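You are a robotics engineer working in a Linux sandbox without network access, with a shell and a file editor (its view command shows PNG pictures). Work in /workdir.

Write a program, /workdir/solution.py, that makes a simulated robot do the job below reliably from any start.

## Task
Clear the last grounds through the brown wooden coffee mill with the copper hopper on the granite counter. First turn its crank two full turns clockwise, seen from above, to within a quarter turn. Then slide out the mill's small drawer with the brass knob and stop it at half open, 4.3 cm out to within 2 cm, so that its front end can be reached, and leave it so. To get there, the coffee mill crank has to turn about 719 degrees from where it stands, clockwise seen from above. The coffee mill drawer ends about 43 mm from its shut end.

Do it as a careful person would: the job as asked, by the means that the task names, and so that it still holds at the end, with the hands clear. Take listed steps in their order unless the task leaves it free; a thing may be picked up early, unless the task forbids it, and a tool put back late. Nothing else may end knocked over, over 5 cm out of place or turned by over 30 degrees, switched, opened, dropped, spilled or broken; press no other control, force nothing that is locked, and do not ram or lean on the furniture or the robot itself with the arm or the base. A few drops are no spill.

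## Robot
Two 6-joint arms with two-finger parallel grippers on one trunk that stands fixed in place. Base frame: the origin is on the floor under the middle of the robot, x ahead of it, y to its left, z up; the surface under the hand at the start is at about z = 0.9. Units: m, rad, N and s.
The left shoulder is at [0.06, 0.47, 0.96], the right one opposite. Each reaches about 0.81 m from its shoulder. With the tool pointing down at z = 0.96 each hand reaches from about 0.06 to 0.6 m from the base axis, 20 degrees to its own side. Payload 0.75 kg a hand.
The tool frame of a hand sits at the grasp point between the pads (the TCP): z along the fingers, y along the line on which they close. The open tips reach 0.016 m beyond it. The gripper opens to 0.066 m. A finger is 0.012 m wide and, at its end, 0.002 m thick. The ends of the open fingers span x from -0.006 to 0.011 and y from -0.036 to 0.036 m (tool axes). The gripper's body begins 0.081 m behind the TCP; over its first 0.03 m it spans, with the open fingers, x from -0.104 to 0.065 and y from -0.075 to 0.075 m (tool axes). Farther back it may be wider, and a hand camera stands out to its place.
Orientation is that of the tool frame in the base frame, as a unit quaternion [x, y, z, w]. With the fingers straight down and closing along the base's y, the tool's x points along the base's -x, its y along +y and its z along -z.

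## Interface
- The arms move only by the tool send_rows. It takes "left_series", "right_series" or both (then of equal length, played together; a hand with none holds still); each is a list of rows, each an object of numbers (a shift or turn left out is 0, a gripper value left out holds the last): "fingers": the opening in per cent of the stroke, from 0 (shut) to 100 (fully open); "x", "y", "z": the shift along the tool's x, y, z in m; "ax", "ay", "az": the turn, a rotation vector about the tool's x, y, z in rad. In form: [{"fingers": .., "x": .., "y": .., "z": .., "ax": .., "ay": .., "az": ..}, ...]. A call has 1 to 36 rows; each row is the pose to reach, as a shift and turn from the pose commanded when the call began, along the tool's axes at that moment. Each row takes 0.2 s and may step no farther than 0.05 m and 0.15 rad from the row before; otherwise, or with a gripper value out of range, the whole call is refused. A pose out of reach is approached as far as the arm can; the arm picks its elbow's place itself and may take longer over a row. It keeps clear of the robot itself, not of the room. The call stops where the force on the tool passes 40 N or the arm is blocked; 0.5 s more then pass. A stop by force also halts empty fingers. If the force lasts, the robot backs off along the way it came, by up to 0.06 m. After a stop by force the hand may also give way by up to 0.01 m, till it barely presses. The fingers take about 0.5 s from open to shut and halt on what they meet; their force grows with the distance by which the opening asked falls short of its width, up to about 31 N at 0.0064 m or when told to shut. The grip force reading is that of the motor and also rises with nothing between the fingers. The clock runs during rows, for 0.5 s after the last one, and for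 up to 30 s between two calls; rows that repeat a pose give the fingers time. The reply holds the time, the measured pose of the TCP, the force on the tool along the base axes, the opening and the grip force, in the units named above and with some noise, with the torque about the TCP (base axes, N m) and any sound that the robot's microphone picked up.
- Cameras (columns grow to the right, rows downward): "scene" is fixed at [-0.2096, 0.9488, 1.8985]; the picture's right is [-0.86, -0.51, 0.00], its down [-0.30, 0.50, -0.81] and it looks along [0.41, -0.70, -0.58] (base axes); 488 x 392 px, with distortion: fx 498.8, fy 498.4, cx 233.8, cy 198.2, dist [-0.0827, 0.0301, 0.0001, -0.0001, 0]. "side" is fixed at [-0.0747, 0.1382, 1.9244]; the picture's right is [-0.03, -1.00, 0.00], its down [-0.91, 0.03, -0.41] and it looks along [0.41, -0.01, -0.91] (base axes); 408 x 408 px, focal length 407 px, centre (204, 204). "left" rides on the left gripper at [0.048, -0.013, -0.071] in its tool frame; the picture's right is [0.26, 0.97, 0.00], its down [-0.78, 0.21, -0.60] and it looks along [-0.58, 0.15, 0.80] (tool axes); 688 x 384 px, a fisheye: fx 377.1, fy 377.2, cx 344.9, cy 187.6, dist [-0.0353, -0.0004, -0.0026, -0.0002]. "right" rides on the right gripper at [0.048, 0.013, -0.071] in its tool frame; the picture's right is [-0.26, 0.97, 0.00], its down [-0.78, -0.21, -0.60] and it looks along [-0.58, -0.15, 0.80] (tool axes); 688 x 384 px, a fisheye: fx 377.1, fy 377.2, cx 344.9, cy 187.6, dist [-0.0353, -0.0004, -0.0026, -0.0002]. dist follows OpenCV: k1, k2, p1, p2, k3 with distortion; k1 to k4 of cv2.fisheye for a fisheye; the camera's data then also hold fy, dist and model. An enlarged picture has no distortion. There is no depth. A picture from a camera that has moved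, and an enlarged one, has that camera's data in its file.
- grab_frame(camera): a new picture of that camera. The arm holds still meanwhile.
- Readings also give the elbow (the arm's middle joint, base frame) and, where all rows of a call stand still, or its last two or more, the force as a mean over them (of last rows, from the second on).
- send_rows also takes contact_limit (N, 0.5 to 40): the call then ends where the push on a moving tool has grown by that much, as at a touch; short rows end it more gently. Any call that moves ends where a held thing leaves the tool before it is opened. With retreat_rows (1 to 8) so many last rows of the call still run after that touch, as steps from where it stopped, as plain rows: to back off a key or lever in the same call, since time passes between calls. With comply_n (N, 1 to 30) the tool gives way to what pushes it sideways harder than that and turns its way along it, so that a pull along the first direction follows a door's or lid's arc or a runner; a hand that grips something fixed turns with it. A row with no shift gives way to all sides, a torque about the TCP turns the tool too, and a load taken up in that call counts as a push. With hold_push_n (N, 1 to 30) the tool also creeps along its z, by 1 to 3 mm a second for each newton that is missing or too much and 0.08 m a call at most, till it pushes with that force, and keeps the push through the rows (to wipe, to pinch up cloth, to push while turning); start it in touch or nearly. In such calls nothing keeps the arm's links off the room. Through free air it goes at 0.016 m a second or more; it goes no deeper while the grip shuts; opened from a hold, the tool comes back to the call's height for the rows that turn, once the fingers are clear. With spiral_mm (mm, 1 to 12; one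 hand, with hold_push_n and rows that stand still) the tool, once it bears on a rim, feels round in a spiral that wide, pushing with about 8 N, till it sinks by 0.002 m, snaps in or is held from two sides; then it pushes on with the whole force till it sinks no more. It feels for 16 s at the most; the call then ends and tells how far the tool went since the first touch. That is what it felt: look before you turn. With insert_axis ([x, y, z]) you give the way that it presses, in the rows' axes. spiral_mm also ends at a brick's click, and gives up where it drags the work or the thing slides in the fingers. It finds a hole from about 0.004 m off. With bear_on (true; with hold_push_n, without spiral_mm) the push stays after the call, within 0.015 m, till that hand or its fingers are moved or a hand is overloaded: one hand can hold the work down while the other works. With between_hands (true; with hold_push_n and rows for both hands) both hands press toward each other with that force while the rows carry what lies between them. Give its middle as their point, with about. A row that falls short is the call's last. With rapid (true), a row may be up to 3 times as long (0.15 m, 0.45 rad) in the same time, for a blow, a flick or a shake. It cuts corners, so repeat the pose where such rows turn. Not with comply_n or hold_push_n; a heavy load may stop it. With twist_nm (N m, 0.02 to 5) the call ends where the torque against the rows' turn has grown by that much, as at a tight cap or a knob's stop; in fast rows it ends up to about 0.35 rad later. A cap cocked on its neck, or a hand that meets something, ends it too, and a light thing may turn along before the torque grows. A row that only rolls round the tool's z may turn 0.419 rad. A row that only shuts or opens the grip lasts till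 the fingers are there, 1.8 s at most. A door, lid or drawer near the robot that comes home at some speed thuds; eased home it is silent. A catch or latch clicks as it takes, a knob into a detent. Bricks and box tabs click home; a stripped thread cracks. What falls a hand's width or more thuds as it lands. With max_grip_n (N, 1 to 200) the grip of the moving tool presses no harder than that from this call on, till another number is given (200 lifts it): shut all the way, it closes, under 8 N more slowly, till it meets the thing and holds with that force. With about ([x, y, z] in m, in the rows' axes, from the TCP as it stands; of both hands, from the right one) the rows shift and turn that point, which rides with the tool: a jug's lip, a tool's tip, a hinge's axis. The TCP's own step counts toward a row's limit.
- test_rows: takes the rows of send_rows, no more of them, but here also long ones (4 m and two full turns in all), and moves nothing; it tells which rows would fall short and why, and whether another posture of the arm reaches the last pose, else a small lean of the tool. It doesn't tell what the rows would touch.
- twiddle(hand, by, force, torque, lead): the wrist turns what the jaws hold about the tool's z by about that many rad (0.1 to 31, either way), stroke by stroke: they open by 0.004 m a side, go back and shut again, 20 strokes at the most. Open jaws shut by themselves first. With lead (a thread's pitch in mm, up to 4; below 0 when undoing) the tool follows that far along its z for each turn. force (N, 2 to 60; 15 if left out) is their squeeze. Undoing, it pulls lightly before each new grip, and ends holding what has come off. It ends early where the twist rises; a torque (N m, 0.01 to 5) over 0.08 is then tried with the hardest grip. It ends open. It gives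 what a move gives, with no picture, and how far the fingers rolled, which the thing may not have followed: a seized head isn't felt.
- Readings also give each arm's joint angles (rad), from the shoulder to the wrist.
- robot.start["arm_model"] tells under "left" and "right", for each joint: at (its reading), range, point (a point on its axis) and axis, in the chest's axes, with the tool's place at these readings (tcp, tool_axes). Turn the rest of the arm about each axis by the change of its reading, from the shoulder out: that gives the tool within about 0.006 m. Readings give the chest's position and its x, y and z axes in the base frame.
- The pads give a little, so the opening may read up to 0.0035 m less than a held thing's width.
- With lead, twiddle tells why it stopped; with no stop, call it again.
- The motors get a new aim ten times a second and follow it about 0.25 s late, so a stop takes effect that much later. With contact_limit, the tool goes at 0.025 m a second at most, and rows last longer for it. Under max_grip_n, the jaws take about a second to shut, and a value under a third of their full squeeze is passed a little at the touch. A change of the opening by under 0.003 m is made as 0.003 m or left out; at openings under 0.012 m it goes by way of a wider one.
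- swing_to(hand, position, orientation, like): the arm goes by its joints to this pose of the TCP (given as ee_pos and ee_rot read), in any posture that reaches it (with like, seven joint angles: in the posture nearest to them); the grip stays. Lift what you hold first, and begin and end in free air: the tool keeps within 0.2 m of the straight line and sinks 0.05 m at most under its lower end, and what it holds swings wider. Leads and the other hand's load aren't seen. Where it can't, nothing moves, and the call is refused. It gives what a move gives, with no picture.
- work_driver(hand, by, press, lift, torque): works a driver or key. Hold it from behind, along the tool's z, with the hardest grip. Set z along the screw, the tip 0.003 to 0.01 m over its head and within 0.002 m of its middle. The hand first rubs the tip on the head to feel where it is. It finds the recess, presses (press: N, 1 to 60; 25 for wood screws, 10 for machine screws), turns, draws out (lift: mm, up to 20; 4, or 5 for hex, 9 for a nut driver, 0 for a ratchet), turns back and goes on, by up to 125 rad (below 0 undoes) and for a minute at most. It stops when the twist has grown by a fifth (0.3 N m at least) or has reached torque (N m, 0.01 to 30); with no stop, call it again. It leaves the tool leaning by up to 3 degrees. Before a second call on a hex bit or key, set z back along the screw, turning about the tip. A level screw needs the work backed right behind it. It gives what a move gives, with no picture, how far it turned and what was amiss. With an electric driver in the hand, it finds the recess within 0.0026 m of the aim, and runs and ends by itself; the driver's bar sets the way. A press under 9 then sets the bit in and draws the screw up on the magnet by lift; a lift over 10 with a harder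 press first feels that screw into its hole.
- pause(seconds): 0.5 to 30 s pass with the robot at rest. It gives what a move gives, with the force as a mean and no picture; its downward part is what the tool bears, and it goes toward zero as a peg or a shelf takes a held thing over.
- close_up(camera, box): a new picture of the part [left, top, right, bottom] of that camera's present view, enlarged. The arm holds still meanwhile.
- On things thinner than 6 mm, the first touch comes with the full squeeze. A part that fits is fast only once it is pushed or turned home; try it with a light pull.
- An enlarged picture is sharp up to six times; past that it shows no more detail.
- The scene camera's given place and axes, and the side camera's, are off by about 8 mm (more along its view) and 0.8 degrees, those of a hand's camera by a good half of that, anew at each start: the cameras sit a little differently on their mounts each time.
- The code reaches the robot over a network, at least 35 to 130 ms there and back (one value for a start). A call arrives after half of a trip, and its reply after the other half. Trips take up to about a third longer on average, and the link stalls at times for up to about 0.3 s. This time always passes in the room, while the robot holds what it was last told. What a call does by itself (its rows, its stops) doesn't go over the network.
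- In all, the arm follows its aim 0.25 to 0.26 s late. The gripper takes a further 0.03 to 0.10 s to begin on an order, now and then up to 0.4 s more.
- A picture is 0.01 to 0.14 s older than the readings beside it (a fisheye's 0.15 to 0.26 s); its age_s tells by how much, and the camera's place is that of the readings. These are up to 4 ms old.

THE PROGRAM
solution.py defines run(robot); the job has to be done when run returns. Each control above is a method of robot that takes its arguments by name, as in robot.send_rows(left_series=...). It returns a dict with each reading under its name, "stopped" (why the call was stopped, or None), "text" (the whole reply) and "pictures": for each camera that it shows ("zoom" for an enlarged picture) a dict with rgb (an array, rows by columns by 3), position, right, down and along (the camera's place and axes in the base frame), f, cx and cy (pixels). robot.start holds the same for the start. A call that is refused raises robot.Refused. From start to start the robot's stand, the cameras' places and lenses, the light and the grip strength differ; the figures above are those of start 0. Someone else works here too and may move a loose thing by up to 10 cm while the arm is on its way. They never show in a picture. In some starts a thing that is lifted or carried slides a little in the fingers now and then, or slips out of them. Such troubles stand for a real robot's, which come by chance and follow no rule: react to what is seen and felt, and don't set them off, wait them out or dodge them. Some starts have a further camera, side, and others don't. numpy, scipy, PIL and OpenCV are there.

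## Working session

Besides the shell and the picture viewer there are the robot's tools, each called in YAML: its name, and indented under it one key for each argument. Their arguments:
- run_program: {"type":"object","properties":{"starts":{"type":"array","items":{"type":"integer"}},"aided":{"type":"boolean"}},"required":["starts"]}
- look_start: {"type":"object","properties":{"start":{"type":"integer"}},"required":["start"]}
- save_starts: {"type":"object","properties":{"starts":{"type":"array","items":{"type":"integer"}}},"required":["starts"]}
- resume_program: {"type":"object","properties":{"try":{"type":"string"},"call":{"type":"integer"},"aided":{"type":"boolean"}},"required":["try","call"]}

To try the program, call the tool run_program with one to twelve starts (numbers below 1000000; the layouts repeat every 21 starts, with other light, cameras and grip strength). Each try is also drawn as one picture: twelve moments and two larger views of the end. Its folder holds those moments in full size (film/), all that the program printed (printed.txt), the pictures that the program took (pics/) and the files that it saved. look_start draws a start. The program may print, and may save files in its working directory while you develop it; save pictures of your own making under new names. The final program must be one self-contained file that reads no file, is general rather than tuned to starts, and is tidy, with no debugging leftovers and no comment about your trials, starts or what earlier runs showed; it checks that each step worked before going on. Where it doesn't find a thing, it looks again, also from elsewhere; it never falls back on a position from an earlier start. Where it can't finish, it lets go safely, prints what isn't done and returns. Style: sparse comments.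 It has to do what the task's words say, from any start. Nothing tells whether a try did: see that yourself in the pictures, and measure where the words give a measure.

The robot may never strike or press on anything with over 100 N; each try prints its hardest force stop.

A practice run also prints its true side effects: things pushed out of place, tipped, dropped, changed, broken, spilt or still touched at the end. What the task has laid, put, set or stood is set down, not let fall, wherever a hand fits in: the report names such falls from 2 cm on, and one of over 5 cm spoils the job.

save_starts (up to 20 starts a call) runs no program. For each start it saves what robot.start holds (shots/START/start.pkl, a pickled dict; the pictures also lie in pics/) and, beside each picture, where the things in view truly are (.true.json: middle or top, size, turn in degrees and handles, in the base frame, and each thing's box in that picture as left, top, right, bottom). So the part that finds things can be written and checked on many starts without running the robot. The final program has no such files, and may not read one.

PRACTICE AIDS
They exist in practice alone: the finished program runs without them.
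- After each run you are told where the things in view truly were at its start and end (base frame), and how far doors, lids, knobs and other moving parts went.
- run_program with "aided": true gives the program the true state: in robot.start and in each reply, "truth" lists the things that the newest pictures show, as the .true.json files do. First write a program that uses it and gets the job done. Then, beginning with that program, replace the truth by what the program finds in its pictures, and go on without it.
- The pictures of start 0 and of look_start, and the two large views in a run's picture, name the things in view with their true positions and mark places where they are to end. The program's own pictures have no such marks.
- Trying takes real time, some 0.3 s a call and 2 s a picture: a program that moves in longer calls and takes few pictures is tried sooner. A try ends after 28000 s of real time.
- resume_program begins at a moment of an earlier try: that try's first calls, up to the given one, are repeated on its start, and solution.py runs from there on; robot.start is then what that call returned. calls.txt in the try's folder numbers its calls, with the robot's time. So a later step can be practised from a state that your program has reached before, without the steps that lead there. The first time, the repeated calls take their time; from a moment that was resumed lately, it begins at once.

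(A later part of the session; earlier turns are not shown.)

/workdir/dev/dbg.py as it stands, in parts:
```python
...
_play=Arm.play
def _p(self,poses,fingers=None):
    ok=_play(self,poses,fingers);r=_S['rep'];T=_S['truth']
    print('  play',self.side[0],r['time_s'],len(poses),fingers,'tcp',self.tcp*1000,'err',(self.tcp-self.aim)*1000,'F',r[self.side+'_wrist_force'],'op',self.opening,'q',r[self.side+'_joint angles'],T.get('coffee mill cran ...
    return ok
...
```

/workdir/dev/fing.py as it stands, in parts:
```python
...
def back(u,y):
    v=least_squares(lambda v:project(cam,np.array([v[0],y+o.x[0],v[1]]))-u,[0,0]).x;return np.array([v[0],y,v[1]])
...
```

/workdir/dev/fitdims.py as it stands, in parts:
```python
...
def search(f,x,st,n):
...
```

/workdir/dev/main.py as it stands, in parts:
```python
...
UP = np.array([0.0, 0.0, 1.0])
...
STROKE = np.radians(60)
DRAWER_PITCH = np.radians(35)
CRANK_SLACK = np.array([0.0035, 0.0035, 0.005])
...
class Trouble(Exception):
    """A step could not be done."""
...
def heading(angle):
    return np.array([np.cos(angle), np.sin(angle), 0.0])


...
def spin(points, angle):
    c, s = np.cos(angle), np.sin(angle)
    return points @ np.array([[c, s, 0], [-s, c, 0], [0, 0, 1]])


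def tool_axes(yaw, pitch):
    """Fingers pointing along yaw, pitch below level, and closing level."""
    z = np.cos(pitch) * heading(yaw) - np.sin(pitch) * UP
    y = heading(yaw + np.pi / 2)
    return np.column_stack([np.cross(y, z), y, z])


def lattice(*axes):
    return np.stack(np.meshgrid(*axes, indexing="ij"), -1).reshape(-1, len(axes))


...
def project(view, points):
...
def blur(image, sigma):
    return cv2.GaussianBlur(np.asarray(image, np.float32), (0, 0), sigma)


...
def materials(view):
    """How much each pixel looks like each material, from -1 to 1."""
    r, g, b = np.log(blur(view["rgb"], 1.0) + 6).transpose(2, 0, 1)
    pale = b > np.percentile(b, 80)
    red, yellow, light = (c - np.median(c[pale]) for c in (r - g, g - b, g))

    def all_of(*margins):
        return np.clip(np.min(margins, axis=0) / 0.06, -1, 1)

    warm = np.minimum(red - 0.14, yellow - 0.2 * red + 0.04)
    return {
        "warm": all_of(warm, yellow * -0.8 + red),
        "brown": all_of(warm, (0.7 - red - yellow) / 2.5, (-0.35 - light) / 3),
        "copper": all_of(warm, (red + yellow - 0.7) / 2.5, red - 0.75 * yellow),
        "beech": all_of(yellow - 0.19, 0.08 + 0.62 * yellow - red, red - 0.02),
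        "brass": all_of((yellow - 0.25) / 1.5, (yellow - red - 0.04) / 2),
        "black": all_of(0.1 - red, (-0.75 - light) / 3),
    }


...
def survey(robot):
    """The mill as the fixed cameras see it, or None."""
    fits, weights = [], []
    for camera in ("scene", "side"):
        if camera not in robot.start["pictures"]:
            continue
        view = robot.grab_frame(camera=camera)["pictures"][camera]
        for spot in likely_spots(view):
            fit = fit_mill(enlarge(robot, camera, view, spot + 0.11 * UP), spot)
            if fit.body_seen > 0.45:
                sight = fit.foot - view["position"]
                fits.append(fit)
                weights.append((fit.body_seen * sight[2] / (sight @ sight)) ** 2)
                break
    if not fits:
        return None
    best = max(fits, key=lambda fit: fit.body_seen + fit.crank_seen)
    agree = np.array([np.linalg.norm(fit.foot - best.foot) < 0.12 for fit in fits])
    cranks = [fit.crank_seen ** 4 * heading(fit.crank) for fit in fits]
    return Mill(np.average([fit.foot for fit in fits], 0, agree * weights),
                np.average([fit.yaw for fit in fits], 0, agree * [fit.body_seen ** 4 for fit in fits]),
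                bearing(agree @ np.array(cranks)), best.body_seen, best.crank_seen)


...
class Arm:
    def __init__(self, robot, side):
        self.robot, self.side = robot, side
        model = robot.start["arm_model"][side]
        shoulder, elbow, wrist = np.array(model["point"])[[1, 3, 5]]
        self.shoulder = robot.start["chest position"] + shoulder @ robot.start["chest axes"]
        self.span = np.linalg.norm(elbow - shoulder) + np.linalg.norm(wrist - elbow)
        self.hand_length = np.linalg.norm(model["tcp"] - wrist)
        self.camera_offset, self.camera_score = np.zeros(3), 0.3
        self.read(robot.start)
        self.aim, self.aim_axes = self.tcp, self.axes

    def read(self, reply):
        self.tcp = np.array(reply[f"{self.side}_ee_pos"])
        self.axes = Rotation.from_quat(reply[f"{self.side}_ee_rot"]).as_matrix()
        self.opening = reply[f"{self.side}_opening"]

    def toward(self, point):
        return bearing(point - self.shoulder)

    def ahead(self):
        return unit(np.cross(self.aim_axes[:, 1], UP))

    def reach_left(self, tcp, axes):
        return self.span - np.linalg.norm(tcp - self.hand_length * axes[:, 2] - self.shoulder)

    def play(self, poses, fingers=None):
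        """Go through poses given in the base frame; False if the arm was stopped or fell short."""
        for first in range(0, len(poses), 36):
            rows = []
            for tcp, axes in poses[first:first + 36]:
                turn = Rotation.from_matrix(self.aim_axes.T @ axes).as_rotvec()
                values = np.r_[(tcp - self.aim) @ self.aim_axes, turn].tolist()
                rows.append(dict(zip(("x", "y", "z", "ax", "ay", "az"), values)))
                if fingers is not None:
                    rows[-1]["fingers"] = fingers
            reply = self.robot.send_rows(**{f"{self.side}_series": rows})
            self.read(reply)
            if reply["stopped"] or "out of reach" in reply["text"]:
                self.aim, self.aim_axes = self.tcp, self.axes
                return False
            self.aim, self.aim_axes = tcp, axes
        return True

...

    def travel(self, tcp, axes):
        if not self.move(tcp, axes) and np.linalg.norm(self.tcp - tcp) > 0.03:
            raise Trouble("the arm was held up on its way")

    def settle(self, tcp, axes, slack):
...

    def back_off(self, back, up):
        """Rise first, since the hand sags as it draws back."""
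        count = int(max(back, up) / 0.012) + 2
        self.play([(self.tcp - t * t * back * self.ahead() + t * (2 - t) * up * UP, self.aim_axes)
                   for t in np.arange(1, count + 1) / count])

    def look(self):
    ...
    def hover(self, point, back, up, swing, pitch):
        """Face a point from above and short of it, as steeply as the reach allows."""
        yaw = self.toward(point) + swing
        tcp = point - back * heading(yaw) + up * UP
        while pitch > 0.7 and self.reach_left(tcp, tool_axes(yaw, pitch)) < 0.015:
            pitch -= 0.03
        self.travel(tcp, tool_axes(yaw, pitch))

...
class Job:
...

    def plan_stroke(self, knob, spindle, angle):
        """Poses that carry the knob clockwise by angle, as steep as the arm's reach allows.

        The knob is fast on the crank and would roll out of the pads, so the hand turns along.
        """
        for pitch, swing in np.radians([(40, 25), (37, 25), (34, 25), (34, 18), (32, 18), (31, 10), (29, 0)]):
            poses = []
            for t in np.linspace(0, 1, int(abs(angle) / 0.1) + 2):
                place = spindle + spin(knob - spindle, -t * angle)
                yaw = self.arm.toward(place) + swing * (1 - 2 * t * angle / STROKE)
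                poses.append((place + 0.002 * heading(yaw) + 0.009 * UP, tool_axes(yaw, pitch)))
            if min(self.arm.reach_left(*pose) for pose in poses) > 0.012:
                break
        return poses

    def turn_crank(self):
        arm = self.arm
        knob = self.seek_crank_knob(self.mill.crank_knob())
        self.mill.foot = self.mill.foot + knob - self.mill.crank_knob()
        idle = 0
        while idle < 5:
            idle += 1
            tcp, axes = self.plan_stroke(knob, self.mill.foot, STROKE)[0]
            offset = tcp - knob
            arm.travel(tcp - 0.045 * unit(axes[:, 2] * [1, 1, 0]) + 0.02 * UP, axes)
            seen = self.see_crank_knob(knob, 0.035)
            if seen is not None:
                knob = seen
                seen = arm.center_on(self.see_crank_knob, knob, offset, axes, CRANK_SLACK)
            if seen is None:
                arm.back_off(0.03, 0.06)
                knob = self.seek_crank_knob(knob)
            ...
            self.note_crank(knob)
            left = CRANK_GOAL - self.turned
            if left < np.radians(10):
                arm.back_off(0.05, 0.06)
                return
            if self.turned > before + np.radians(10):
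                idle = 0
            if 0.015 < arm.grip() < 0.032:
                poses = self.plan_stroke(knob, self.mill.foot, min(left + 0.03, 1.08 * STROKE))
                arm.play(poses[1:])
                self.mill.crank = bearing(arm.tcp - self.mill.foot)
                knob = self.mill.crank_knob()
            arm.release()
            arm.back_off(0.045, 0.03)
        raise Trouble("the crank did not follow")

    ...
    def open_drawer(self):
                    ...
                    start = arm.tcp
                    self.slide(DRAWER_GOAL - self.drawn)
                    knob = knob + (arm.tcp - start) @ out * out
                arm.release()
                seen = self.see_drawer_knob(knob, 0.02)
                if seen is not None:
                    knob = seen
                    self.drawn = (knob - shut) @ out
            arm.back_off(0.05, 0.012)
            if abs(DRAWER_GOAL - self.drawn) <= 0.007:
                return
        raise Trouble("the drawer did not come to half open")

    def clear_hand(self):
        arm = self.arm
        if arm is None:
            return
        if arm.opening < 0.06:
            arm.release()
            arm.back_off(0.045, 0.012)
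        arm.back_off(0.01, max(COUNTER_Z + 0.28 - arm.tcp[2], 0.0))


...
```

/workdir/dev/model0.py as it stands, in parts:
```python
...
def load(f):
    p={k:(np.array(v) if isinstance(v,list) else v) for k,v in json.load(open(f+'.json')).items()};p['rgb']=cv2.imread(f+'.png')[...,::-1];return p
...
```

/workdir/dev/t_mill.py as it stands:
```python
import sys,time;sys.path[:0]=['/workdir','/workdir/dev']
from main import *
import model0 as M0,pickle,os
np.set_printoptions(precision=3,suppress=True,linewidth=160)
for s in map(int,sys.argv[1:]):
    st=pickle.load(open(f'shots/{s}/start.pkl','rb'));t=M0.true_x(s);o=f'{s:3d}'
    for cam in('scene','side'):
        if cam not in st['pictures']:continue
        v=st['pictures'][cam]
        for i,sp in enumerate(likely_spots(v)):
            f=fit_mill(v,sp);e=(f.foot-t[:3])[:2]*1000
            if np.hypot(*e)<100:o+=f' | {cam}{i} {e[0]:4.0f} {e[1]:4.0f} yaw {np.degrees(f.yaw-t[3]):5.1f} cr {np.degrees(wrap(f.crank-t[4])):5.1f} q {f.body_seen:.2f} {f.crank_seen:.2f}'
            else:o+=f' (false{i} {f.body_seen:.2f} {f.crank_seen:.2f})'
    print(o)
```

View /workdir/pics/a.png

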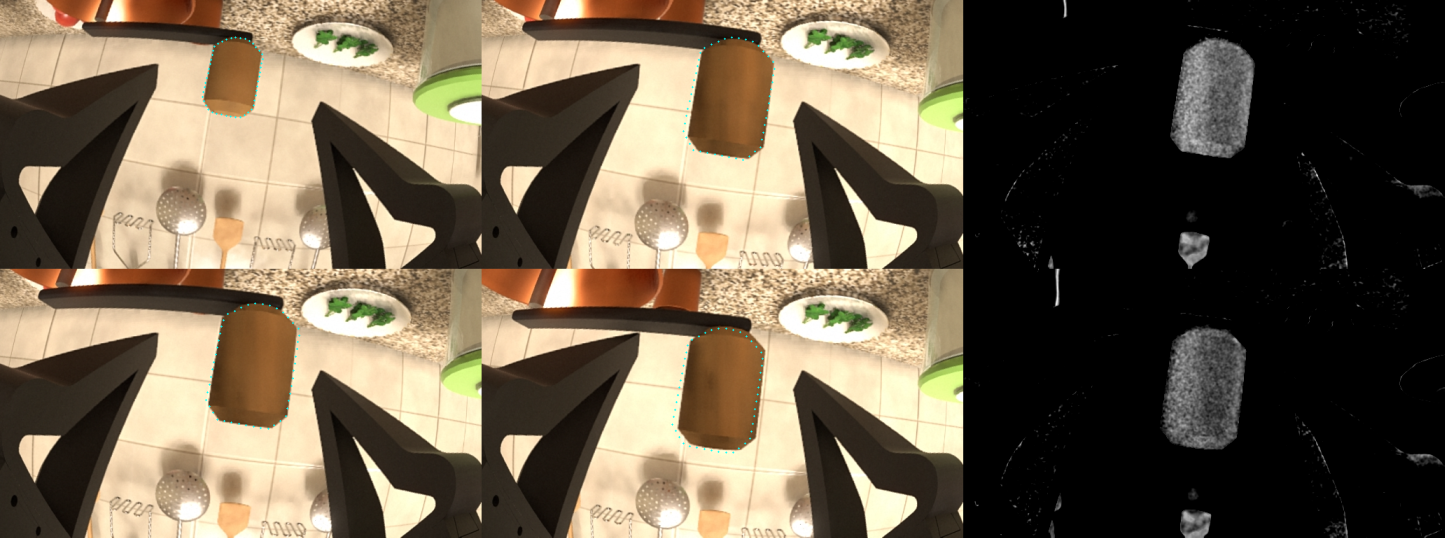

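```bash
cd /workdir && cat > dev/t_col.py <<'E'
import sys,glob;sys.path[:0]=['/workdir','/workdir/dev']
from main import *
import pickle
np.set_printoptions(precision=2,suppress=True,linewidth=180)
def f_old(v):
    r,g,b=np.log(blur(v['rgb'],1.)+6).transpose(2,0,1);p=b>np.percentile(b,80)
    return [(c-np.median(c[p])) for c in(r-g,g-b,g)]
def f_new(v):
    rgb=blur(v['rgb'],1.);r,g,b=np.log(rgb+6).transpose(2,0,1);ok=rgb.max(2)<245;p=ok&(b>np.percentile(b[ok],80))
    return [(c-np.median(c[p])) for c in(r-g,g-b,g)]
for f in sorted(glob.glob('runs/*/knobs.pkl')):
    L=pickle.load(open(f,'rb'))
    for mat in('beech','brass'):
      for fn in(f_old,f_new):
        o=[]
        for v,solid,m,g,d,k,t in L:
            if m!=mat:continue
            k=g if k is None else k
            M=np.zeros(v['rgb'].shape[:2],np.uint8);cv2.fillConvexPoly(M,cv2.convexHull(project(v,solid*.8+k).astype(np.int32)),1)
            R,Y,G=(np.median(c[M>0]) for c in fn(v));o.append((R,Y,.08+.62*Y-R if mat=='beech' else Y-R))
        if o:o=np.array(o);print(f[5:16],mat,fn.__name__,o.min(0),o.max(0))
E
python3 dev/t_col.py
```

```text
007_start10 beech f_old [0.24 0.38 0.07] [0.32 0.52 0.09]
007_start10 beech f_new [0.24 0.38 0.07] [0.32 0.52 0.09]
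007_start10 brass f_old [0.26 0.69 0.43] [0.28 0.72 0.46]
007_start10 brass f_new [0.26 0.69 0.43] [0.28 0.72 0.46]
007_start11 beech f_old [0.26 0.4  0.07] [0.32 0.52 0.08]
007_start11 beech f_new [0.26 0.4  0.07] [0.32 0.51 0.08]
007_start11 brass f_old [0.27 0.69 0.41] [0.28 0.71 0.44]
007_start11 brass f_new [0.27 0.69 0.41] [0.28 0.71 0.44]
008_start19 beech f_old [0.25 0.38 0.06] [0.3  0.47 0.07]
008_start19 beech f_new [0.25 0.38 0.06] [0.3  0.47 0.07]
008_start19 brass f_old [0.26 0.67 0.4 ] [0.28 0.69 0.42]
008_start19 brass f_new [0.26 0.67 0.4 ] [0.28 0.69 0.42]
008_start25 beech f_old [0.23 0.37 0.07] [0.3  0.49 0.08]
008_start25 beech f_new [0.23 0.37 0.07] [0.3  0.49 0.09]
008_start32 beech f_old [ 0.27  0.41 -0.02] [0.39 0.52 0.08]
008_start32 beech f_new [0.26 0.4  0.06] [0.32 0.52 0.09]
008_start32 brass f_old [0.28 0.7  0.42] [0.31 0.74 0.44]
008_start32 brass f_new [0.27 0.69 0.42] [0.3  0.73 0.44]
008_start36 beech f_old [0.27 0.41 0.06] [0.32 0.49 0.07]
008_start36 beech f_new [0.26 0.41 0.06] [0.32 0.49 0.08]
008_start36 brass f_old [0.27 0.69 0.42] [0.3  0.73 0.43]
008_start36 brass f_new [0.27 0.69 0.42] [0.3  0.73 0.43]
```

```bash
cd /workdir && python3 - <<'E'
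s=open('dev/main.py').read()
def rep(a,b):
    global s
    assert s.count(a)==1,(s.count(a),a)
    s=s.replace(a,b)
rep('''    r, g, b = np.log(blur(view["rgb"], 1.0) + 6).transpose(2, 0, 1)
    pale = b > np.percentile(b, 80)
''','''    rgb = blur(view["rgb"], 1.0)
    r, g, b = np.log(rgb + 6).transpose(2, 0, 1)
    unclipped = rgb.max(axis=2) < 245
    pale = unclipped & (b >= np.percentile(b[unclipped], 80))
''')
rep("0.08 + 0.62 * yellow - red","0.095 + 0.62 * yellow - red")
rep('''def lattice(*axes):''','''def between(start, end, step):
    """Poses in short steps after start, up to end."""
    shift = end[0] - start[0]
    turn = Rotation.from_matrix(start[1].T @ end[1]).as_rotvec()
    count = int(max(np.linalg.norm(shift) / step, np.linalg.norm(turn) / 0.09)) + 1
    return [(start[0] + t * shift, start[1] @ Rotation.from_rotvec(t * turn).as_matrix())
            for t in np.arange(1, count + 1) / count]


def lattice(*axes):''')
a=s.index('    def play(');b=s.index('    def travel(')
s=s[:a]+'''    def play(self, poses, fingers=None, step=0.02):
        """Go through poses given in the base frame; False if the arm was stopped or fell short."""
        path = [pose for leg in zip([(self.aim, self.aim_axes)] + poses, poses) for pose in between(*leg, step)]
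        for first in range(0, len(path), 36):
            rows = []
            for tcp, axes in path[first:first + 36]:
                turn = Rotation.from_matrix(self.aim_axes.T @ axes).as_rotvec()
                values = np.r_[(tcp - self.aim) @ self.aim_axes, turn].tolist()
                rows.append(dict(zip(("x", "y", "z", "ax", "ay", "az"), values)))
                if fingers is not None:
                    rows[-1]["fingers"] = fingers
            reply = self.robot.send_rows(**{f"{self.side}_series": rows})
            self.read(reply)
            if reply["stopped"] or "out of reach" in reply["text"]:
                self.aim, self.aim_axes = self.tcp, self.axes
                return False
            self.aim, self.aim_axes = tcp, axes
        return True

    def move(self, tcp, axes=None, step=0.02):
        return self.play([(tcp, self.aim_axes if axes is None else axes)], step=step)

'''+s[b:]
rep('''    def back_off(self, back, up):
        """Rise first, since the hand sags as it draws back."""
        count = int(max(back, up) / 0.012) + 2
        self.play([(self.tcp - t * t * back * self.ahead() + t * (2 - t) * up * UP, self.aim_axes)
                   for t in np.arange(1, count + 1) / count])
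''','''    def back_off(self, back=0.045, up=0.03):
        """Rise first, since the hand sags as it draws back."""
        self.play([(self.tcp - t * t * back * self.ahead() + t * (2 - t) * up * UP, self.aim_axes)
                   for t in np.linspace(0.2, 1, 5)])
''')
a=s.index('    def plan_stroke(');b=s.index('    def turn_crank(')
s=s[:a]+'''    def stroke(self, knob, stance, angle=STROKE):
        """Poses that carry the knob clockwise by angle.

        The knob is fast on the crank and would roll out of the pads, so the hand turns along.
        """
        pitch, swing = stance
        poses = []
        for turn in np.linspace(0, angle, int(angle / 0.1) + 2):
            place = self.mill.foot + spin(knob - self.mill.foot, -turn)
            yaw = self.arm.toward(place) + swing * (1 - 2 * turn / STROKE)
            poses.append((place + 0.002 * heading(yaw) + 0.009 * UP, tool_axes(yaw, pitch)))
        return poses

    def choose_stance(self, knob):
        for stance in STANCES:
            if min(self.arm.reach_left(*pose) for pose in self.stroke(knob, stance)) > 0.012:
                break
        return stance

'''+s[b:]
rep('''DRAWER_PITCH = np''','''# The hand's pitch and its swing to either side in a stroke; later ones reach farther.
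STANCES = np.radians([(40, 25), (37, 25), (34, 25), (34, 18), (32, 18), (31, 10), (29, 0)])
DRAWER_PITCH = np''')
rep('''            tcp, axes = self.plan_stroke(knob, self.mill.foot, STROKE)[0]
''','''            stance = self.choose_stance(knob)
            tcp, axes = self.stroke(knob, stance)[0]
''')
rep('''                poses = self.plan_stroke(knob, self.mill.foot, min(left + 0.03, 1.08 * STROKE))
                arm.play(poses[1:])
''','''                arm.play(self.stroke(knob, stance, min(left + 0.03, 1.08 * STROKE))[1:])
''')
rep("arm.back_off(0.045, 0.03)","arm.back_off()")
rep("arm.back_off(0.05, 0.012)","arm.back_off()")
rep("arm.back_off(0.045, 0.012)","arm.back_off()")
open('dev/main.py','w').write(s)
d=open('dev/dbg.py').read()
d=d.replace("def _p(self,poses,fingers=None):\n    ok=_play(self,poses,fingers)","def _p(self,poses,fingers=None,step=.02):\n    ok=_play(self,poses,fingers,step)")
open('dev/dbg.py','w').write(d)
E
grep -h -i -B1 -A2 "stop" runs/005_start11/printed.txt | cut -c1-400 | head -20; cat runs/007_start11/calls.txt | head -8 | cut -c1-300; nproc; seq 0 39 | xargs -P 8 -n 5 python3 dev/t_mill.py | sort -n | cut -c1-250 > /tmp/tm.txt; python3 - <<'E'
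import re
for l in open('/tmp/tm.txt'):
    print(l[:3],' | '.join(re.findall(r'(?:scene0|side0)[^|(]*',l)).strip(),re.findall(r'false\d (0.[3-9]\d \d.\d\d)',l))
E
```

```text
   now 343.2 knob-tcp [-29.  -8.  -1.]
STOP time_s: 56.1
left_ee_pos: [0.531, 0.0141, 1.0853]
left_ee_rot: [0.189, 0.873, -0.061, 0.445]
--
chest axes: [[1.0, 0.0, 0.0], [0.0, 1.0, 0.0], [0.0, 0.0, 1.0]]
stops so far: 1, the hardest at 40 N
stopped in row 9 (left hand): the force on the tool passed its limit at 40 N (the readings are from after the stop); the commanded pose is now the measured one
Traceback (most recent call last):
1 0.1 s grab_frame
2 0.2 s close_up
3 0.7 s grab_frame
4 0.9 s close_up
5 6.6 s send_rows
6 6.7 s grab_frame
7 8.6 s send_rows
8 8.8 s grab_frame
2
  0 scene0    4   -8 yaw  -2.9 cr   0.6 q 0.67 0.84  | side0   10    9 yaw  -1.1 cr  -3.4 q 0.87 0.89 []
  1 scene0   23   18 yaw  -1.1 cr  -0.7 q 0.79 0.93  | side0    8   -4 yaw  -0.6 cr  -1.1 q 0.88 0.88 []
  2 scene0  -18   25 yaw   3.4 cr   1.0 q 0.81 0.93  | side0   -5    1 yaw  -0.6 cr  -0.1 q 0.81 0.99 []
  3 scene0   10  -23 yaw  -0.6 cr   0.7 q 0.85 0.88  | side0   15   -4 yaw   0.0 cr   0.0 q 0.87 0.98 []
  4 scene0    5  -12 yaw   0.3 cr   0.1 q 0.82 0.89  | side0    4   -6 yaw   0.9 cr  -1.4 q 0.70 0.80 []
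  5 scene0   36    6 yaw   0.6 cr  -3.1 q 0.78 0.94  | side0    9   -2 yaw  -0.3 cr  -2.1 q 0.91 0.90 []
  6 scene0    5    3 yaw  -2.3 cr   1.4 q 0.62 0.87  | side0  -10    4 yaw   0.3 cr   1.4 q 0.50 0.89 []
  7 scene0   -9  -16 yaw   1.4 cr  -0.4 q 0.86 0.90  | side0   -8   -0 yaw  -0.0 cr   0.4 q 0.90 0.96 []
  8 scene0  -12   -9 yaw   1.1 cr  -0.1 q 0.83 0.80  | side0    2   -5 yaw  -0.6 cr  -1.9 q 0.91 0.87 []
  9 scene0   10  -19 yaw  -1.7 cr  -0.9 q 0.82 0.78  | side0   -7    6 yaw   2.6 cr   1.6 q 0.85 0.95 []
 10 scene0  -23    1 yaw   0.6 cr  -0.2 q 0.82 0.85  | side0  -11  -11 yaw   0.0 cr   0.5 q 0.89 0.80 []
 11 scene0   -1   -8 yaw  -0.5 cr  -0.7 q 0.84 0.87  | side0   -6  -12 yaw   0.6 cr  -1.4 q 0.90 0.99 []
 12 scene0   11   -0 yaw   0.6 cr   0.3 q 0.83 0.95  | side0  -19   -1 yaw   0.3 cr   0.7 q 0.92 0.91 []
 13 scene0    2   11 yaw  -0.3 cr   0.4 q 0.82 0.97  | side0    2    6 yaw   0.0 cr   0.4 q 0.87 0.89 []
 14 scene0  -11    8 yaw   0.6 cr   0.8 q 0.81 0.94  | side0    7    9 yaw  -1.1 cr   0.4 q 0.90 0.92 []
 15 scene0  -18   12 yaw  -0.0 cr   0.6 q 0.84 0.87  | side0    1   -4 yaw   1.1 cr  -4.0 q 0.65 0.57 []
 16 scene0    8  -11 yaw   0.0 cr  -1.2 q 0.85 0.82  | side0    8    9 yaw   0.0 cr   0.5 q 0.84 0.99 []
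 17 scene0   12  -22 yaw  -4.0 cr  -1.3 q 0.78 0.90  | side0    2   -7 yaw   0.6 cr  -0.9 q 0.91 0.96 []
 18 scene0    2   -8 yaw  -0.0 cr  -0.3 q 0.52 0.93  | side0    2   22 yaw   0.2 cr  -1.4 q 0.79 0.96 []
 19 scene0  -25   -1 yaw   1.7 cr   0.9 q 0.77 0.96  | side0   -6   -7 yaw   0.6 cr  -1.3 q 0.78 0.58 []
 20 scene0   -6   -6 yaw   2.0 cr   0.7 q 0.69 0.90  | side0    3   -3 yaw   0.3 cr  -1.9 q 0.56 0.97 []
 21 scene0  -23  -24 yaw   0.6 cr  -2.3 q 0.80 0.95  | side0    4    9 yaw   0.6 cr   0.6 q 0.86 0.82 []
 22 scene0   16   14 yaw  -1.1 cr  -0.7 q 0.77 0.99  | side0   -2   -1 yaw  -0.6 cr   0.4 q 0.86 0.99 []
 23 scene0  -15   20 yaw   0.0 cr  -2.2 q 0.83 0.80  | side0    4    1 yaw  -0.6 cr  -0.1 q 0.90 0.87 []
 24 scene0    1   22 yaw   1.1 cr   0.0 q 0.80 0.97  | side0    6    5 yaw   0.0 cr  -0.7 q 0.86 0.91 []
 25 scene0    7  -10 yaw  -1.7 cr  -0.6 q 0.63 0.96  | side0    9    5 yaw  -0.3 cr  -2.1 q 0.88 0.90 []
 26 scene0   15   13 yaw  -8.6 cr   2.6 q 0.52 0.91  | side0    1   -5 yaw   0.0 cr  -1.0 q 0.89 0.89 []
 27 scene0   12   -6 yaw   0.3 cr  -0.7 q 0.84 0.81  | side0  -80    1 yaw -40.1 cr -64.4 q 0.20 0.00 []
 28 scene0   -0   -4 yaw  -0.3 cr  -1.1 q 0.84 0.86  | side0  -11   -4 yaw   1.1 cr   0.4 q 0.70 0.97 []
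 29 scene0   -8    5 yaw  -0.0 cr  -0.5 q 0.80 0.89  | side0   -6   -7 yaw  -0.0 cr  -0.1 q 0.92 0.85 []
 30 scene0   -6   -5 yaw   1.1 cr   0.2 q 0.88 0.87  | side0    3    1 yaw  -0.6 cr  -1.6 q 0.78 0.97 []
 31 scene0   20  -47 yaw  -9.2 cr   0.9 q 0.34 0.86  | side0    5   -4 yaw   0.6 cr   0.1 q 0.92 0.92 []
 32 scene0   -3  -11 yaw   0.3 cr   0.0 q 0.82 0.89  | side0   -7    8 yaw   0.3 cr  -0.7 q 0.84 0.78 []
 33 scene0    1    2 yaw  -0.9 cr  -0.4 q 0.83 0.97  | side0    2   -0 yaw  -0.3 cr  -1.5 q 0.88 0.90 []
 34 scene0   19   -6 yaw  -0.6 cr  -0.3 q 0.79 0.98  | side0    7   15 yaw   0.9 cr   0.1 q 0.91 0.85 []
 35 scene0   16   -9 yaw   1.2 cr  -1.8 q 0.82 0.96  | side0   -3   -8 yaw  -0.5 cr  -0.3 q 0.90 0.97 []
 36 scene0    2   27 yaw  -8.6 cr   6.7 q 0.33 0.98  | side0    1   18 yaw   0.6 cr  -0.4 q 0.89 0.99 []
 37 scene0   -3    3 yaw  -1.4 cr  -2.7 q 0.81 0.69  | side0   17    7 yaw   0.0 cr  -2.3 q 0.57 0.74 []
 38 scene0   -4   24 yaw  -3.4 cr   0.5 q 0.61 0.81  | side0    0   10 yaw   0.9 cr  -3.1 q 0.73 0.63 []
 39 scene0   -5    4 yaw  -6.1 cr   2.2 q 0.56 0.91  | side0    9   -0 yaw   0.5 cr   0.8 q 0.87 0.92 []
```

```bash
cd /workdir && cat > dev/forces.py <<'E'
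import re,sys,glob,numpy as np
for f in sorted(glob.glob(f'/workdir/runs/{sys.argv[1]}*/dbg.txt')):
    o=[]
    for l in open(f):
        if l.startswith('  play'):
            q=eval(re.search(r'q (\[.*?\])',l)[1]);w=l.split()
            o.append((round(np.linalg.norm(eval(re.search(r'F (\[.*?\])',l)[1]))),q[3],w[2],w[3],float(re.search(r'op ([\d.-]+)',l)[1])))
    print(f.split('/')[3],sorted(o)[::-1][:4])
E
python3 dev/forces.py 00; python3 - <<'E'
import pickle,numpy as np
st=pickle.load(open('/workdir/shots/0/start.pkl','rb'));m=st['arm_model']['left']
P=np.array(m['point']);a=np.linalg.norm(P[3]-P[1]);b=np.linalg.norm(P[5]-P[3]);d=np.linalg.norm(P[5]-P[1])
bend=np.pi-np.arccos((a*a+b*b-d*d)/(2*a*b));off=bend-m['at'][3];print(a,b,off,m['range'])
for q in(.3,.4,.5,.6,.7,.8,.9,1.):print(q,a+b-np.sqrt(a*a+b*b+2*a*b*np.cos(q+off)))
E
```

```text
007_start10 [(29, 0.792, '8.8', '23', 0.066), (28, 1.0, '202.2', '5', 0.066), (28, 0.998, '100.6', '5', 0.066), (28, 0.956, '207.8', '1', 0.066)]
007_start11 [(34, 0.75, '88.5', '1', 0.0228), (34, 0.635, '76.8', '1', 0.0656), (33, 0.705, '195.4', '5', 0.0659), (33, 0.675, '207.9', '1', 0.0659)]
008_start19 [(25, 1.112, '82.1', '5', 0.0661), (23, 1.155, '167.0', '5', 0.0661), (23, 1.026, '87.7', '1', 0.0661), (22, 1.232, '152.8', '5', 0.0654)]
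008_start25 [(36, 0.621, '19.7', '1', 0.066), (35, 0.677, '18.9', '5', 0.066), (32, 0.717, '15.4', '9', 0.066), (31, 0.977, '70.5', '5', 0.066)]
008_start32 [(34, 0.705, '126.5', '1', 0.0661), (34, 0.639, '113.4', '1', 0.0661), (34, 0.621, '195.8', '1', 0.0658), (33, 0.67, '195.0', '6', 0.0658)]
008_start36 [(22, 1.157, '151.7', '5', 0.0655), (22, 1.1, '158.1', '2', 0.0248), (22, 1.094, '79.0', '1', 0.0655), (21, 1.164, '73.8', '5', 0.0655)]
0.30582390357851363 0.3000062332685773 -0.19576329480288224 [[-3.05433, 3.05433], [-1.81514, 1.22173], [0.0, 0.0], [0.03491, 3.10669], [-3.05433, 3.05433], [-1.8326, 2.19911], [-3.05433, 3.05433]]
0.3 0.0008225529246089769
0.4 0.003155810251764146
0.5 0.006995297595340566
0.6 0.012331415484236885
0.7 0.019150822458069205
0.8 0.027436468298094985
0.9 0.037167636483979694
1.0 0.048319995760283896
```

```bash
cd /workdir && python3 - <<'E'
s=open('dev/main.py').read()
def rep(a,b):
    global s
    assert s.count(a)==1,(s.count(a),a)
    s=s.replace(a,b)
rep("best = max(fits, key=lambda fit: fit.body_seen + fit.crank_seen)","best = max(fits, key=clarity)")
rep("self.span = np.linalg.norm(elbow - shoulder) + np.linalg.norm(wrist - elbow)","self.reach = np.linalg.norm(elbow - shoulder) + np.linalg.norm(wrist - elbow) - 0.018")
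rep('''    def reach_left(self, tcp, axes):
        return self.span - np.linalg.norm(tcp - self.hand_length * axes[:, 2] - self.shoulder)
''','''    def reaches(self, tcp, axes):
        return np.linalg.norm(tcp - self.hand_length * axes[:, 2] - self.shoulder) < self.reach
''')
rep('''                self.aim, self.aim_axes = self.tcp, self.axes
                return False
''','''                self.aim, self.aim_axes = self.tcp, self.axes
                self.reach -= 0.005  # a stretched arm reads its own friction as force
                return False
''')
rep('''        if not self.move(tcp, axes) and np.linalg.norm(self.tcp - tcp) > 0.03:
            raise Trouble("the arm was held up on its way")
''','''        for step in (0.02, 0.01, 0.01):
            if self.move(tcp, axes, step) or np.linalg.norm(self.tcp - tcp) < 0.02:
                return
        raise Trouble("the arm was held up on its way")
''')
rep("self.reach_left(tcp, tool_axes(yaw, pitch)) < 0.015","not self.reaches(tcp, tool_axes(yaw, pitch))")
rep("if min(self.arm.reach_left(*pose) for pose in self.stroke(knob, stance)) > 0.012:","if all(self.arm.reaches(*pose) for pose in self.stroke(knob, stance)):")
rep('''        self.play([(self.tcp - t * t * back * self.ahead() + t * (2 - t) * up * UP, self.aim_axes)
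                   for t in np.linspace(0.2, 1, 5)])
''','''        poses = [(self.tcp - t * t * back * self.ahead() + t * (2 - t) * up * UP, self.aim_axes)
                 for t in np.linspace(0.2, 1, 5)]
        if not self.play(poses):
            self.travel(*poses[-1])
''')
open('dev/main.py','w').write(s)
E
cat >> dev/dbg.py <<'E'
_cs=Job.choose_stance
def _c(self,k):
    s=_cs(self,k);print('stance',np.degrees(s));return s
Job.choose_stance=_c
E
cat > dev/no_side.py <<'E'


_sv=survey
def survey(robot):
    robot.start['pictures'].pop('side',None)
    return _sv(robot)
E
cat dev/main.py dev/dbg.py dev/no_side.py > solution.py
```

```text
(no output)
```

run_program:
  starts: [25,31,26,53,74,46]
  aided: true

```text
start 25: the program ran to its end; ended at 210 s after 157 calls; force stops 1, the hardest at 40 N; side effects: none; picture: runs/009_start25/film.png
truly, at the start (base frame, m): coffee mill crank middle [0.455, -0.036, 1.089], turned to 1.0 degrees (shut 0.0, open 360.0); coffee mill drawer middle [0.427, 0.038, 0.938], slid to 0.0 (shut 0.0, open 0.085); herb spinner crank middle [0.492, 0.439, 1.053], turned to -0.0 degrees (shut 0.0, open 360.0); herb spinner lid middle [0.5, 0.44, 1.039], turned to -0.0 degrees (shut 0.0, open 100.0); pomegranate press lever middle [0.501, -0.341, 1.25], turned to -0.0 degrees (shut 0.0, open 65.0); scrubbing brush middle [0.398, 0.611, 0.942], turned -89.0 degrees; herb spinner basket middle [0.5, 0.439, 0.955], turned to -0.0 degrees (shut 0.0, open 360.0); herb spinner middle [0.5, 0.439, 0.965], turned -179.0 degrees; juice glass middle [0.408, -0.152, 0.943], turned -179.0 degrees; tumble dryer water tank middle [0.397, -0.204, 0.768], slid to 0.0 (shut 0.0, open 0.2)
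truly, at the end (base frame, m): coffee mill crank middle [0.457, -0.036, 1.089], turned to 719.4 degrees (shut 0.0, open 360.0); coffee mill drawer middle [0.383, 0.037, 0.938], slid to 0.0437 (shut 0.0, open 0.085); pomegranate press lever middle [0.501, -0.341, 1.25], turned to -0.0 degrees (shut 0.0, open 65.0); juice glass middle [0.408, -0.152, 0.943], turned -179.0 degrees; tumble dryer program dial middle [0.317, -0.388, 0.776], turned to -0.0 degrees (shut 0.0, open 315.0)
truly, parts that move: coffee mill crank turns from 0 (shut) to 360 (open) degrees: 1 at the start, 1 to 719.4 on the way, 719.4 at the end; coffee mill drawer slides from 0 (shut) to 85 (open) mm: 0 at the start, 0 to 43.7 on the way, 43.7 at the end; herb spinner crank turns from 0 (shut) to 360 (open) degrees: -0 at the start, -0 to -0 on the way, -0 at the end; herb spinner lid turns from 0 (shut) to 100 (open) degrees: -0 at the start, -0 to -0 on the way, -0 at the end; pomegranate press lever turns from 0 (shut) to 65 (open) degrees: -0 at the start, -0 to -0 on the way, -0 at the end; herb spinner basket turns from 0 (shut) to 360 (open) degrees: -0 at the start, -0 to -0 on the way, -0 at the end; tumble dryer water tank slides from 0 (shut) to 200 (open) mm: 0 at the start, 0 to 0 on the way, 0 at the end; tumble dryer program dial turns from 0 (shut) to 315 (open) degrees: -0 at the start, -0 to -0 on the way, -0 at the end
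!! left ['stops so far: 1, the hardest at 40 N', 'stopped in row 9 (left hand): the force on the tool passed its limit at 40 N (the readings are from after the stop); the commanded pose is now the measured one']
Crank turned 719 degrees, drawer out 44 mm.

start 31: the program ran to its end; ended at 230 s after 192 calls; force stops 0; side effects: none; picture: runs/009_start31/film.png
truly, at the start (base frame, m): coffee mill crank middle [0.429, -0.021, 1.089], turned to 1.0 degrees (shut 0.0, open 360.0); coffee mill drawer middle [0.399, 0.052, 0.938], slid to 0.0 (shut 0.0, open 0.085); herb spinner crank middle [0.454, 0.455, 1.053], turned to -0.0 degrees (shut 0.0, open 360.0); herb spinner lid middle [0.462, 0.456, 1.039], turned to -0.0 degrees (shut 0.0, open 100.0); herb spinner basket middle [0.462, 0.455, 0.955], turned to -0.0 degrees (shut 0.0, open 360.0); herb spinner middle [0.462, 0.455, 0.965], turned -178.0 degrees; scrubbing brush middle [0.356, 0.625, 0.942], turned -88.0 degrees; pomegranate press lever middle [0.483, -0.325, 1.25], turned to -0.0 degrees (shut 0.0, open 65.0); juice glass middle [0.385, -0.138, 0.943], turned -178.0 degrees
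truly, at the end (base frame, m): coffee mill crank middle [0.427, -0.021, 1.089], turned to 722.4 degrees (shut 0.0, open 360.0); coffee mill drawer middle [0.358, 0.051, 0.938], slid to 0.0408 (shut 0.0, open 0.085); pomegranate press lever middle [0.483, -0.325, 1.25], turned to -0.0 degrees (shut 0.0, open 65.0); juice glass middle [0.385, -0.138, 0.943], turned -178.0 degrees
truly, parts that move: coffee mill crank turns from 0 (shut) to 360 (open) degrees: 1 at the start, 1 to 722.4 on the way, 722.4 at the end; coffee mill drawer slides from 0 (shut) to 85 (open) mm: 0 at the start, 0 to 45 on the way, 40.8 at the end; herb spinner crank turns from 0 (shut) to 360 (open) degrees: -0 at the start, -0 to -0 on the way, -0 at the end; herb spinner lid turns from 0 (shut) to 100 (open) degrees: -0 at the start, -0 to -0 on the way, -0 at the end; herb spinner basket turns from 0 (shut) to 360 (open) degrees: -0 at the start, -0 to -0 on the way, -0 at the end; pomegranate press lever turns from 0 (shut) to 65 (open) degrees: -0 at the start, -0 to -0 on the way, -0 at the end; tumble dryer water tank slides from 0 (shut) to 200 (open) mm: 0 at the start, 0 to 0 on the way, 0 at the end
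Crank turned 721 degrees, drawer out 41 mm.

start 26: the program ran to its end; ended at 211 s after 171 calls; force stops 0; side effects: none; picture: runs/009_start26/film.png
truly, at the start (base frame, m): coffee mill crank middle [0.45, 0.046, 1.089], turned to 1.0 degrees (shut 0.0, open 360.0); coffee mill drawer middle [0.418, 0.119, 0.938], slid to 0.0 (shut 0.0, open 0.085); herb spinner crank middle [0.465, 0.522, 1.053], turned to -0.0 degrees (shut 0.0, open 360.0); herb spinner lid middle [0.474, 0.524, 1.039], turned to -0.0 degrees (shut 0.0, open 100.0); herb spinner middle [0.474, 0.523, 0.965], turned -177.0 degrees; green sponge middle [0.378, -0.605, 0.915]; pomegranate press lever middle [0.509, -0.257, 1.25], turned to -0.0 degrees (shut 0.0, open 65.0); scrubbing brush middle [0.364, 0.69, 0.942], turned -87.0 degrees; herb qutab middle [0.568, -0.59, 0.911]; qutab plate middle [0.57, -0.624, 0.909], turned -177.0 degrees; herb qutab middle [0.571, -0.657, 0.911]; tumble dryer program dial middle [0.327, -0.312, 0.776], turned to -0.0 degrees (shut 0.0, open 315.0)
truly, at the end (base frame, m): coffee mill crank middle [0.452, 0.046, 1.089], turned to 719.3 degrees (shut 0.0, open 360.0); coffee mill drawer middle [0.376, 0.116, 0.938], slid to 0.0424 (shut 0.0, open 0.085); green sponge middle [0.378, -0.605, 0.915]; juice glass middle [0.408, -0.072, 0.943], turned -177.0 degrees; pomegranate press lever middle [0.509, -0.257, 1.25], turned to -0.0 degrees (shut 0.0, open 65.0); herb qutab middle [0.568, -0.59, 0.911]; tumble dryer program dial middle [0.327, -0.312, 0.776], turned to -0.0 degrees (shut 0.0, open 315.0); qutab plate middle [0.57, -0.624, 0.909], turned -177.0 degrees; herb qutab middle [0.571, -0.657, 0.911]
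truly, parts that move: coffee mill crank turns from 0 (shut) to 360 (open) degrees: 1 at the start, 1 to 719.3 on the way, 719.3 at the end; coffee mill drawer slides from 0 (shut) to 85 (open) mm: 0 at the start, 0 to 43.9 on the way, 42.4 at the end; herb spinner crank turns from 0 (shut) to 360 (open) degrees: -0 at the start, -0 to -0 on the way, -0 at the end; herb spinner lid turns from 0 (shut) to 100 (open) degrees: -0 at the start, -0 to -0 on the way, -0 at the end; pomegranate press lever turns from 0 (shut) to 65 (open) degrees: -0 at the start, -0 to -0 on the way, -0 at the end; tumble dryer program dial turns from 0 (shut) to 315 (open) degrees: -0 at the start, -0 to -0 on the way, -0 at the end; herb spinner basket turns from 0 (shut) to 360 (open) degrees: -0 at the start, -0 to -0 on the way, -0 at the end; tumble dryer water tank slides from 0 (shut) to 200 (open) mm: 0 at the start, 0 to 0 on the way, 0 at the end
Crank turned 718 degrees, drawer out 43 mm.

start 53: the program ran to its end; ended at 205 s after 150 calls; force stops 0; side effects: none; picture: runs/009_start53/film.png
truly, at the start (base frame, m): coffee mill crank middle [0.484, -0.022, 1.089], turned to 1.0 degrees (shut 0.0, open 360.0); coffee mill drawer middle [0.466, 0.055, 0.938], slid to 0.0 (shut 0.0, open 0.085); herb spinner crank middle [0.582, 0.444, 1.053], turned to -0.0 degrees (shut 0.0, open 360.0); pomegranate press lever middle [0.49, -0.33, 1.25], turned to -0.0 degrees (shut 0.0, open 65.0); herb spinner lid middle [0.59, 0.444, 1.039], turned to -0.0 degrees (shut 0.0, open 100.0); juice glass middle [0.422, -0.131, 0.943], turned 173.0 degrees; scrubbing brush middle [0.511, 0.627, 0.942], turned -97.0 degrees; herb spinner basket middle [0.59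, 0.443, 0.955], turned to -0.0 degrees (shut 0.0, open 360.0); herb spinner middle [0.59, 0.443, 0.965], turned 173.0 degrees
truly, at the end (base frame, m): coffee mill crank middle [0.488, -0.022, 1.089], turned to 718.2 degrees (shut 0.0, open 360.0); coffee mill drawer middle [0.422, 0.06, 0.938], slid to 0.0436 (shut 0.0, open 0.085); juice glass middle [0.422, -0.131, 0.943], turned 173.0 degrees; pomegranate press lever middle [0.49, -0.33, 1.25], turned to -0.0 degrees (shut 0.0, open 65.0)
truly, parts that move: coffee mill crank turns from 0 (shut) to 360 (open) degrees: 1 at the start, 1 to 718.2 on the way, 718.2 at the end; coffee mill drawer slides from 0 (shut) to 85 (open) mm: 0 at the start, 0 to 43.6 on the way, 43.6 at the end; herb spinner crank turns from 0 (shut) to 360 (open) degrees: -0 at the start, -0 to -0 on the way, -0 at the end; pomegranate press lever turns from 0 (shut) to 65 (open) degrees: -0 at the start, -0 to -0 on the way, -0 at the end; herb spinner lid turns from 0 (shut) to 100 (open) degrees: -0 at the start, -0 to -0 on the way, -0 at the end; herb spinner basket turns from 0 (shut) to 360 (open) degrees: -0 at the start, -0 to -0 on the way, -0 at the end; tumble dryer water tank slides from 0 (shut) to 200 (open) mm: 0 at the start, 0 to 0 on the way, 0 at the end
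Crank turned 717 degrees, drawer out 45 mm.

start 74: the program ran to its end; ended at 203 s after 145 calls; force stops 0; side effects: none; picture: runs/009_start74/film.png
truly, at the start (base frame, m): coffee mill crank middle [0.484, -0.022, 1.089], turned to 1.0 degrees (shut 0.0, open 360.0); coffee mill drawer middle [0.466, 0.055, 0.938], slid to 0.0 (shut 0.0, open 0.085); pomegranate press lever middle [0.49, -0.33, 1.25], turned to -0.0 degrees (shut 0.0, open 65.0); herb spinner crank middle [0.582, 0.444, 1.053], turned to -0.0 degrees (shut 0.0, open 360.0); green sponge middle [0.301, -0.65, 0.915]; herb spinner lid middle [0.59, 0.444, 1.039], turned to -0.0 degrees (shut 0.0, open 100.0); scrubbing brush middle [0.511, 0.627, 0.942], turned -97.0 degrees; herb spinner basket middle [0.59, 0.443, 0.955], turned to -0.0 degrees (shut 0.0, open 360.0); herb spinner middle [0.59, 0.443, 0.965], turned 173.0 degrees; herb qutab middle [0.491, -0.669, 0.911]; qutab plate middle [0.487, -0.702, 0.909], turned 173.0 degrees; tumble dryer program dial middle [0.301, -0.354, 0.776], turned to -0.0 degrees (shut 0.0, open 315.0); herb qutab middle [0.482, -0.736, 0.911]; juice glass middle [0.422, -0.131, 0.943], turned 173.0 degrees
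truly, at the end (base frame, m): coffee mill crank middle [0.482, -0.021, 1.089], turned to 722.6 degrees (shut 0.0, open 360.0); coffee mill drawer middle [0.423, 0.06, 0.938], slid to 0.0428 (shut 0.0, open 0.085); pomegranate press lever middle [0.49, -0.33, 1.25], turned to -0.0 degrees (shut 0.0, open 65.0); green sponge middle [0.301, -0.65, 0.915]; juice glass middle [0.422, -0.131, 0.943], turned 173.0 degrees; herb qutab middle [0.491, -0.669, 0.911]; qutab plate middle [0.487, -0.702, 0.909], turned 173.0 degrees; tumble dryer program dial middle [0.301, -0.354, 0.776], turned to -0.0 degrees (shut 0.0, open 315.0); herb qutab middle [0.482, -0.736, 0.911]
truly, parts that move: coffee mill crank turns from 0 (shut) to 360 (open) degrees: 1 at the start, 0.9 to 722.6 on the way, 722.6 at the end; coffee mill drawer slides from 0 (shut) to 85 (open) mm: 0 at the start, 0 to 42.8 on the way, 42.8 at the end; pomegranate press lever turns from 0 (shut) to 65 (open) degrees: -0 at the start, -0 to -0 on the way, -0 at the end; herb spinner crank turns from 0 (shut) to 360 (open) degrees: -0 at the start, -0 to -0 on the way, -0 at the end; herb spinner lid turns from 0 (shut) to 100 (open) degrees: -0 at the start, -0 to -0 on the way, -0 at the end; herb spinner basket turns from 0 (shut) to 360 (open) degrees: -0 at the start, -0 to -0 on the way, -0 at the end; tumble dryer program dial turns from 0 (shut) to 315 (open) degrees: -0 at the start, -0 to -0 on the way, -0 at the end; tumble dryer water tank slides from 0 (shut) to 200 (open) mm: 0 at the start, 0 to 0 on the way, 0 at the end
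Crank turned 721 degrees, drawer out 43 mm.

start 46: the program ran to its end; ended at 220 s after 173 calls; force stops 1, the hardest at 40 N; side effects: none; picture: runs/009_start46/film.png
truly, at the start (base frame, m): coffee mill crank middle [0.455, -0.036, 1.089], turned to 1.0 degrees (shut 0.0, open 360.0); coffee mill drawer middle [0.427, 0.038, 0.938], slid to 0.0 (shut 0.0, open 0.085); herb spinner crank middle [0.492, 0.439, 1.053], turned to -0.0 degrees (shut 0.0, open 360.0); herb spinner lid middle [0.5, 0.44, 1.039], turned to -0.0 degrees (shut 0.0, open 100.0); scrubbing brush middle [0.398, 0.611, 0.942], turned -89.0 degrees; herb spinner basket middle [0.5, 0.439, 0.955], turned to -0.0 degrees (shut 0.0, open 360.0); herb spinner middle [0.5, 0.439, 0.965], turned -179.0 degrees; juice glass middle [0.408, -0.152, 0.943], turned -179.0 degrees; pomegranate press lever middle [0.501, -0.341, 1.25], turned to -0.0 degrees (shut 0.0, open 65.0)
truly, at the end (base frame, m): coffee mill crank middle [0.46, -0.036, 1.089], turned to 717.6 degrees (shut 0.0, open 360.0); coffee mill drawer middle [0.386, 0.037, 0.938], slid to 0.0411 (shut 0.0, open 0.085); juice glass middle [0.408, -0.152, 0.943], turned -179.0 degrees; pomegranate press lever middle [0.501, -0.341, 1.25], turned to -0.0 degrees (shut 0.0, open 65.0)
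truly, parts that move: coffee mill crank turns from 0 (shut) to 360 (open) degrees: 1 at the start, 1 to 717.9 on the way, 717.6 at the end; coffee mill drawer slides from 0 (shut) to 85 (open) mm: 0 at the start, 0 to 41.5 on the way, 41.1 at the end; herb spinner crank turns from 0 (shut) to 360 (open) degrees: -0 at the start, -0 to -0 on the way, -0 at the end; herb spinner lid turns from 0 (shut) to 100 (open) degrees: -0 at the start, -0 to -0 on the way, -0 at the end; herb spinner basket turns from 0 (shut) to 360 (open) degrees: -0 at the start, -0 to -0 on the way, -0 at the end; pomegranate press lever turns from 0 (shut) to 65 (open) degrees: -0 at the start, -0 to -0 on the way, -0 at the end; tumble dryer water tank slides from 0 (shut) to 200 (open) mm: 0 at the start, 0 to 0 on the way, 0 at the end
!! left ['stops so far: 1, the hardest at 40 N', 'stopped in row 9 (left hand): the force on the tool passed its limit at 40 N (the readings are from after the stop); the commanded pose is now the measured one']
Crank turned 717 degrees, drawer out 41 mm.
```

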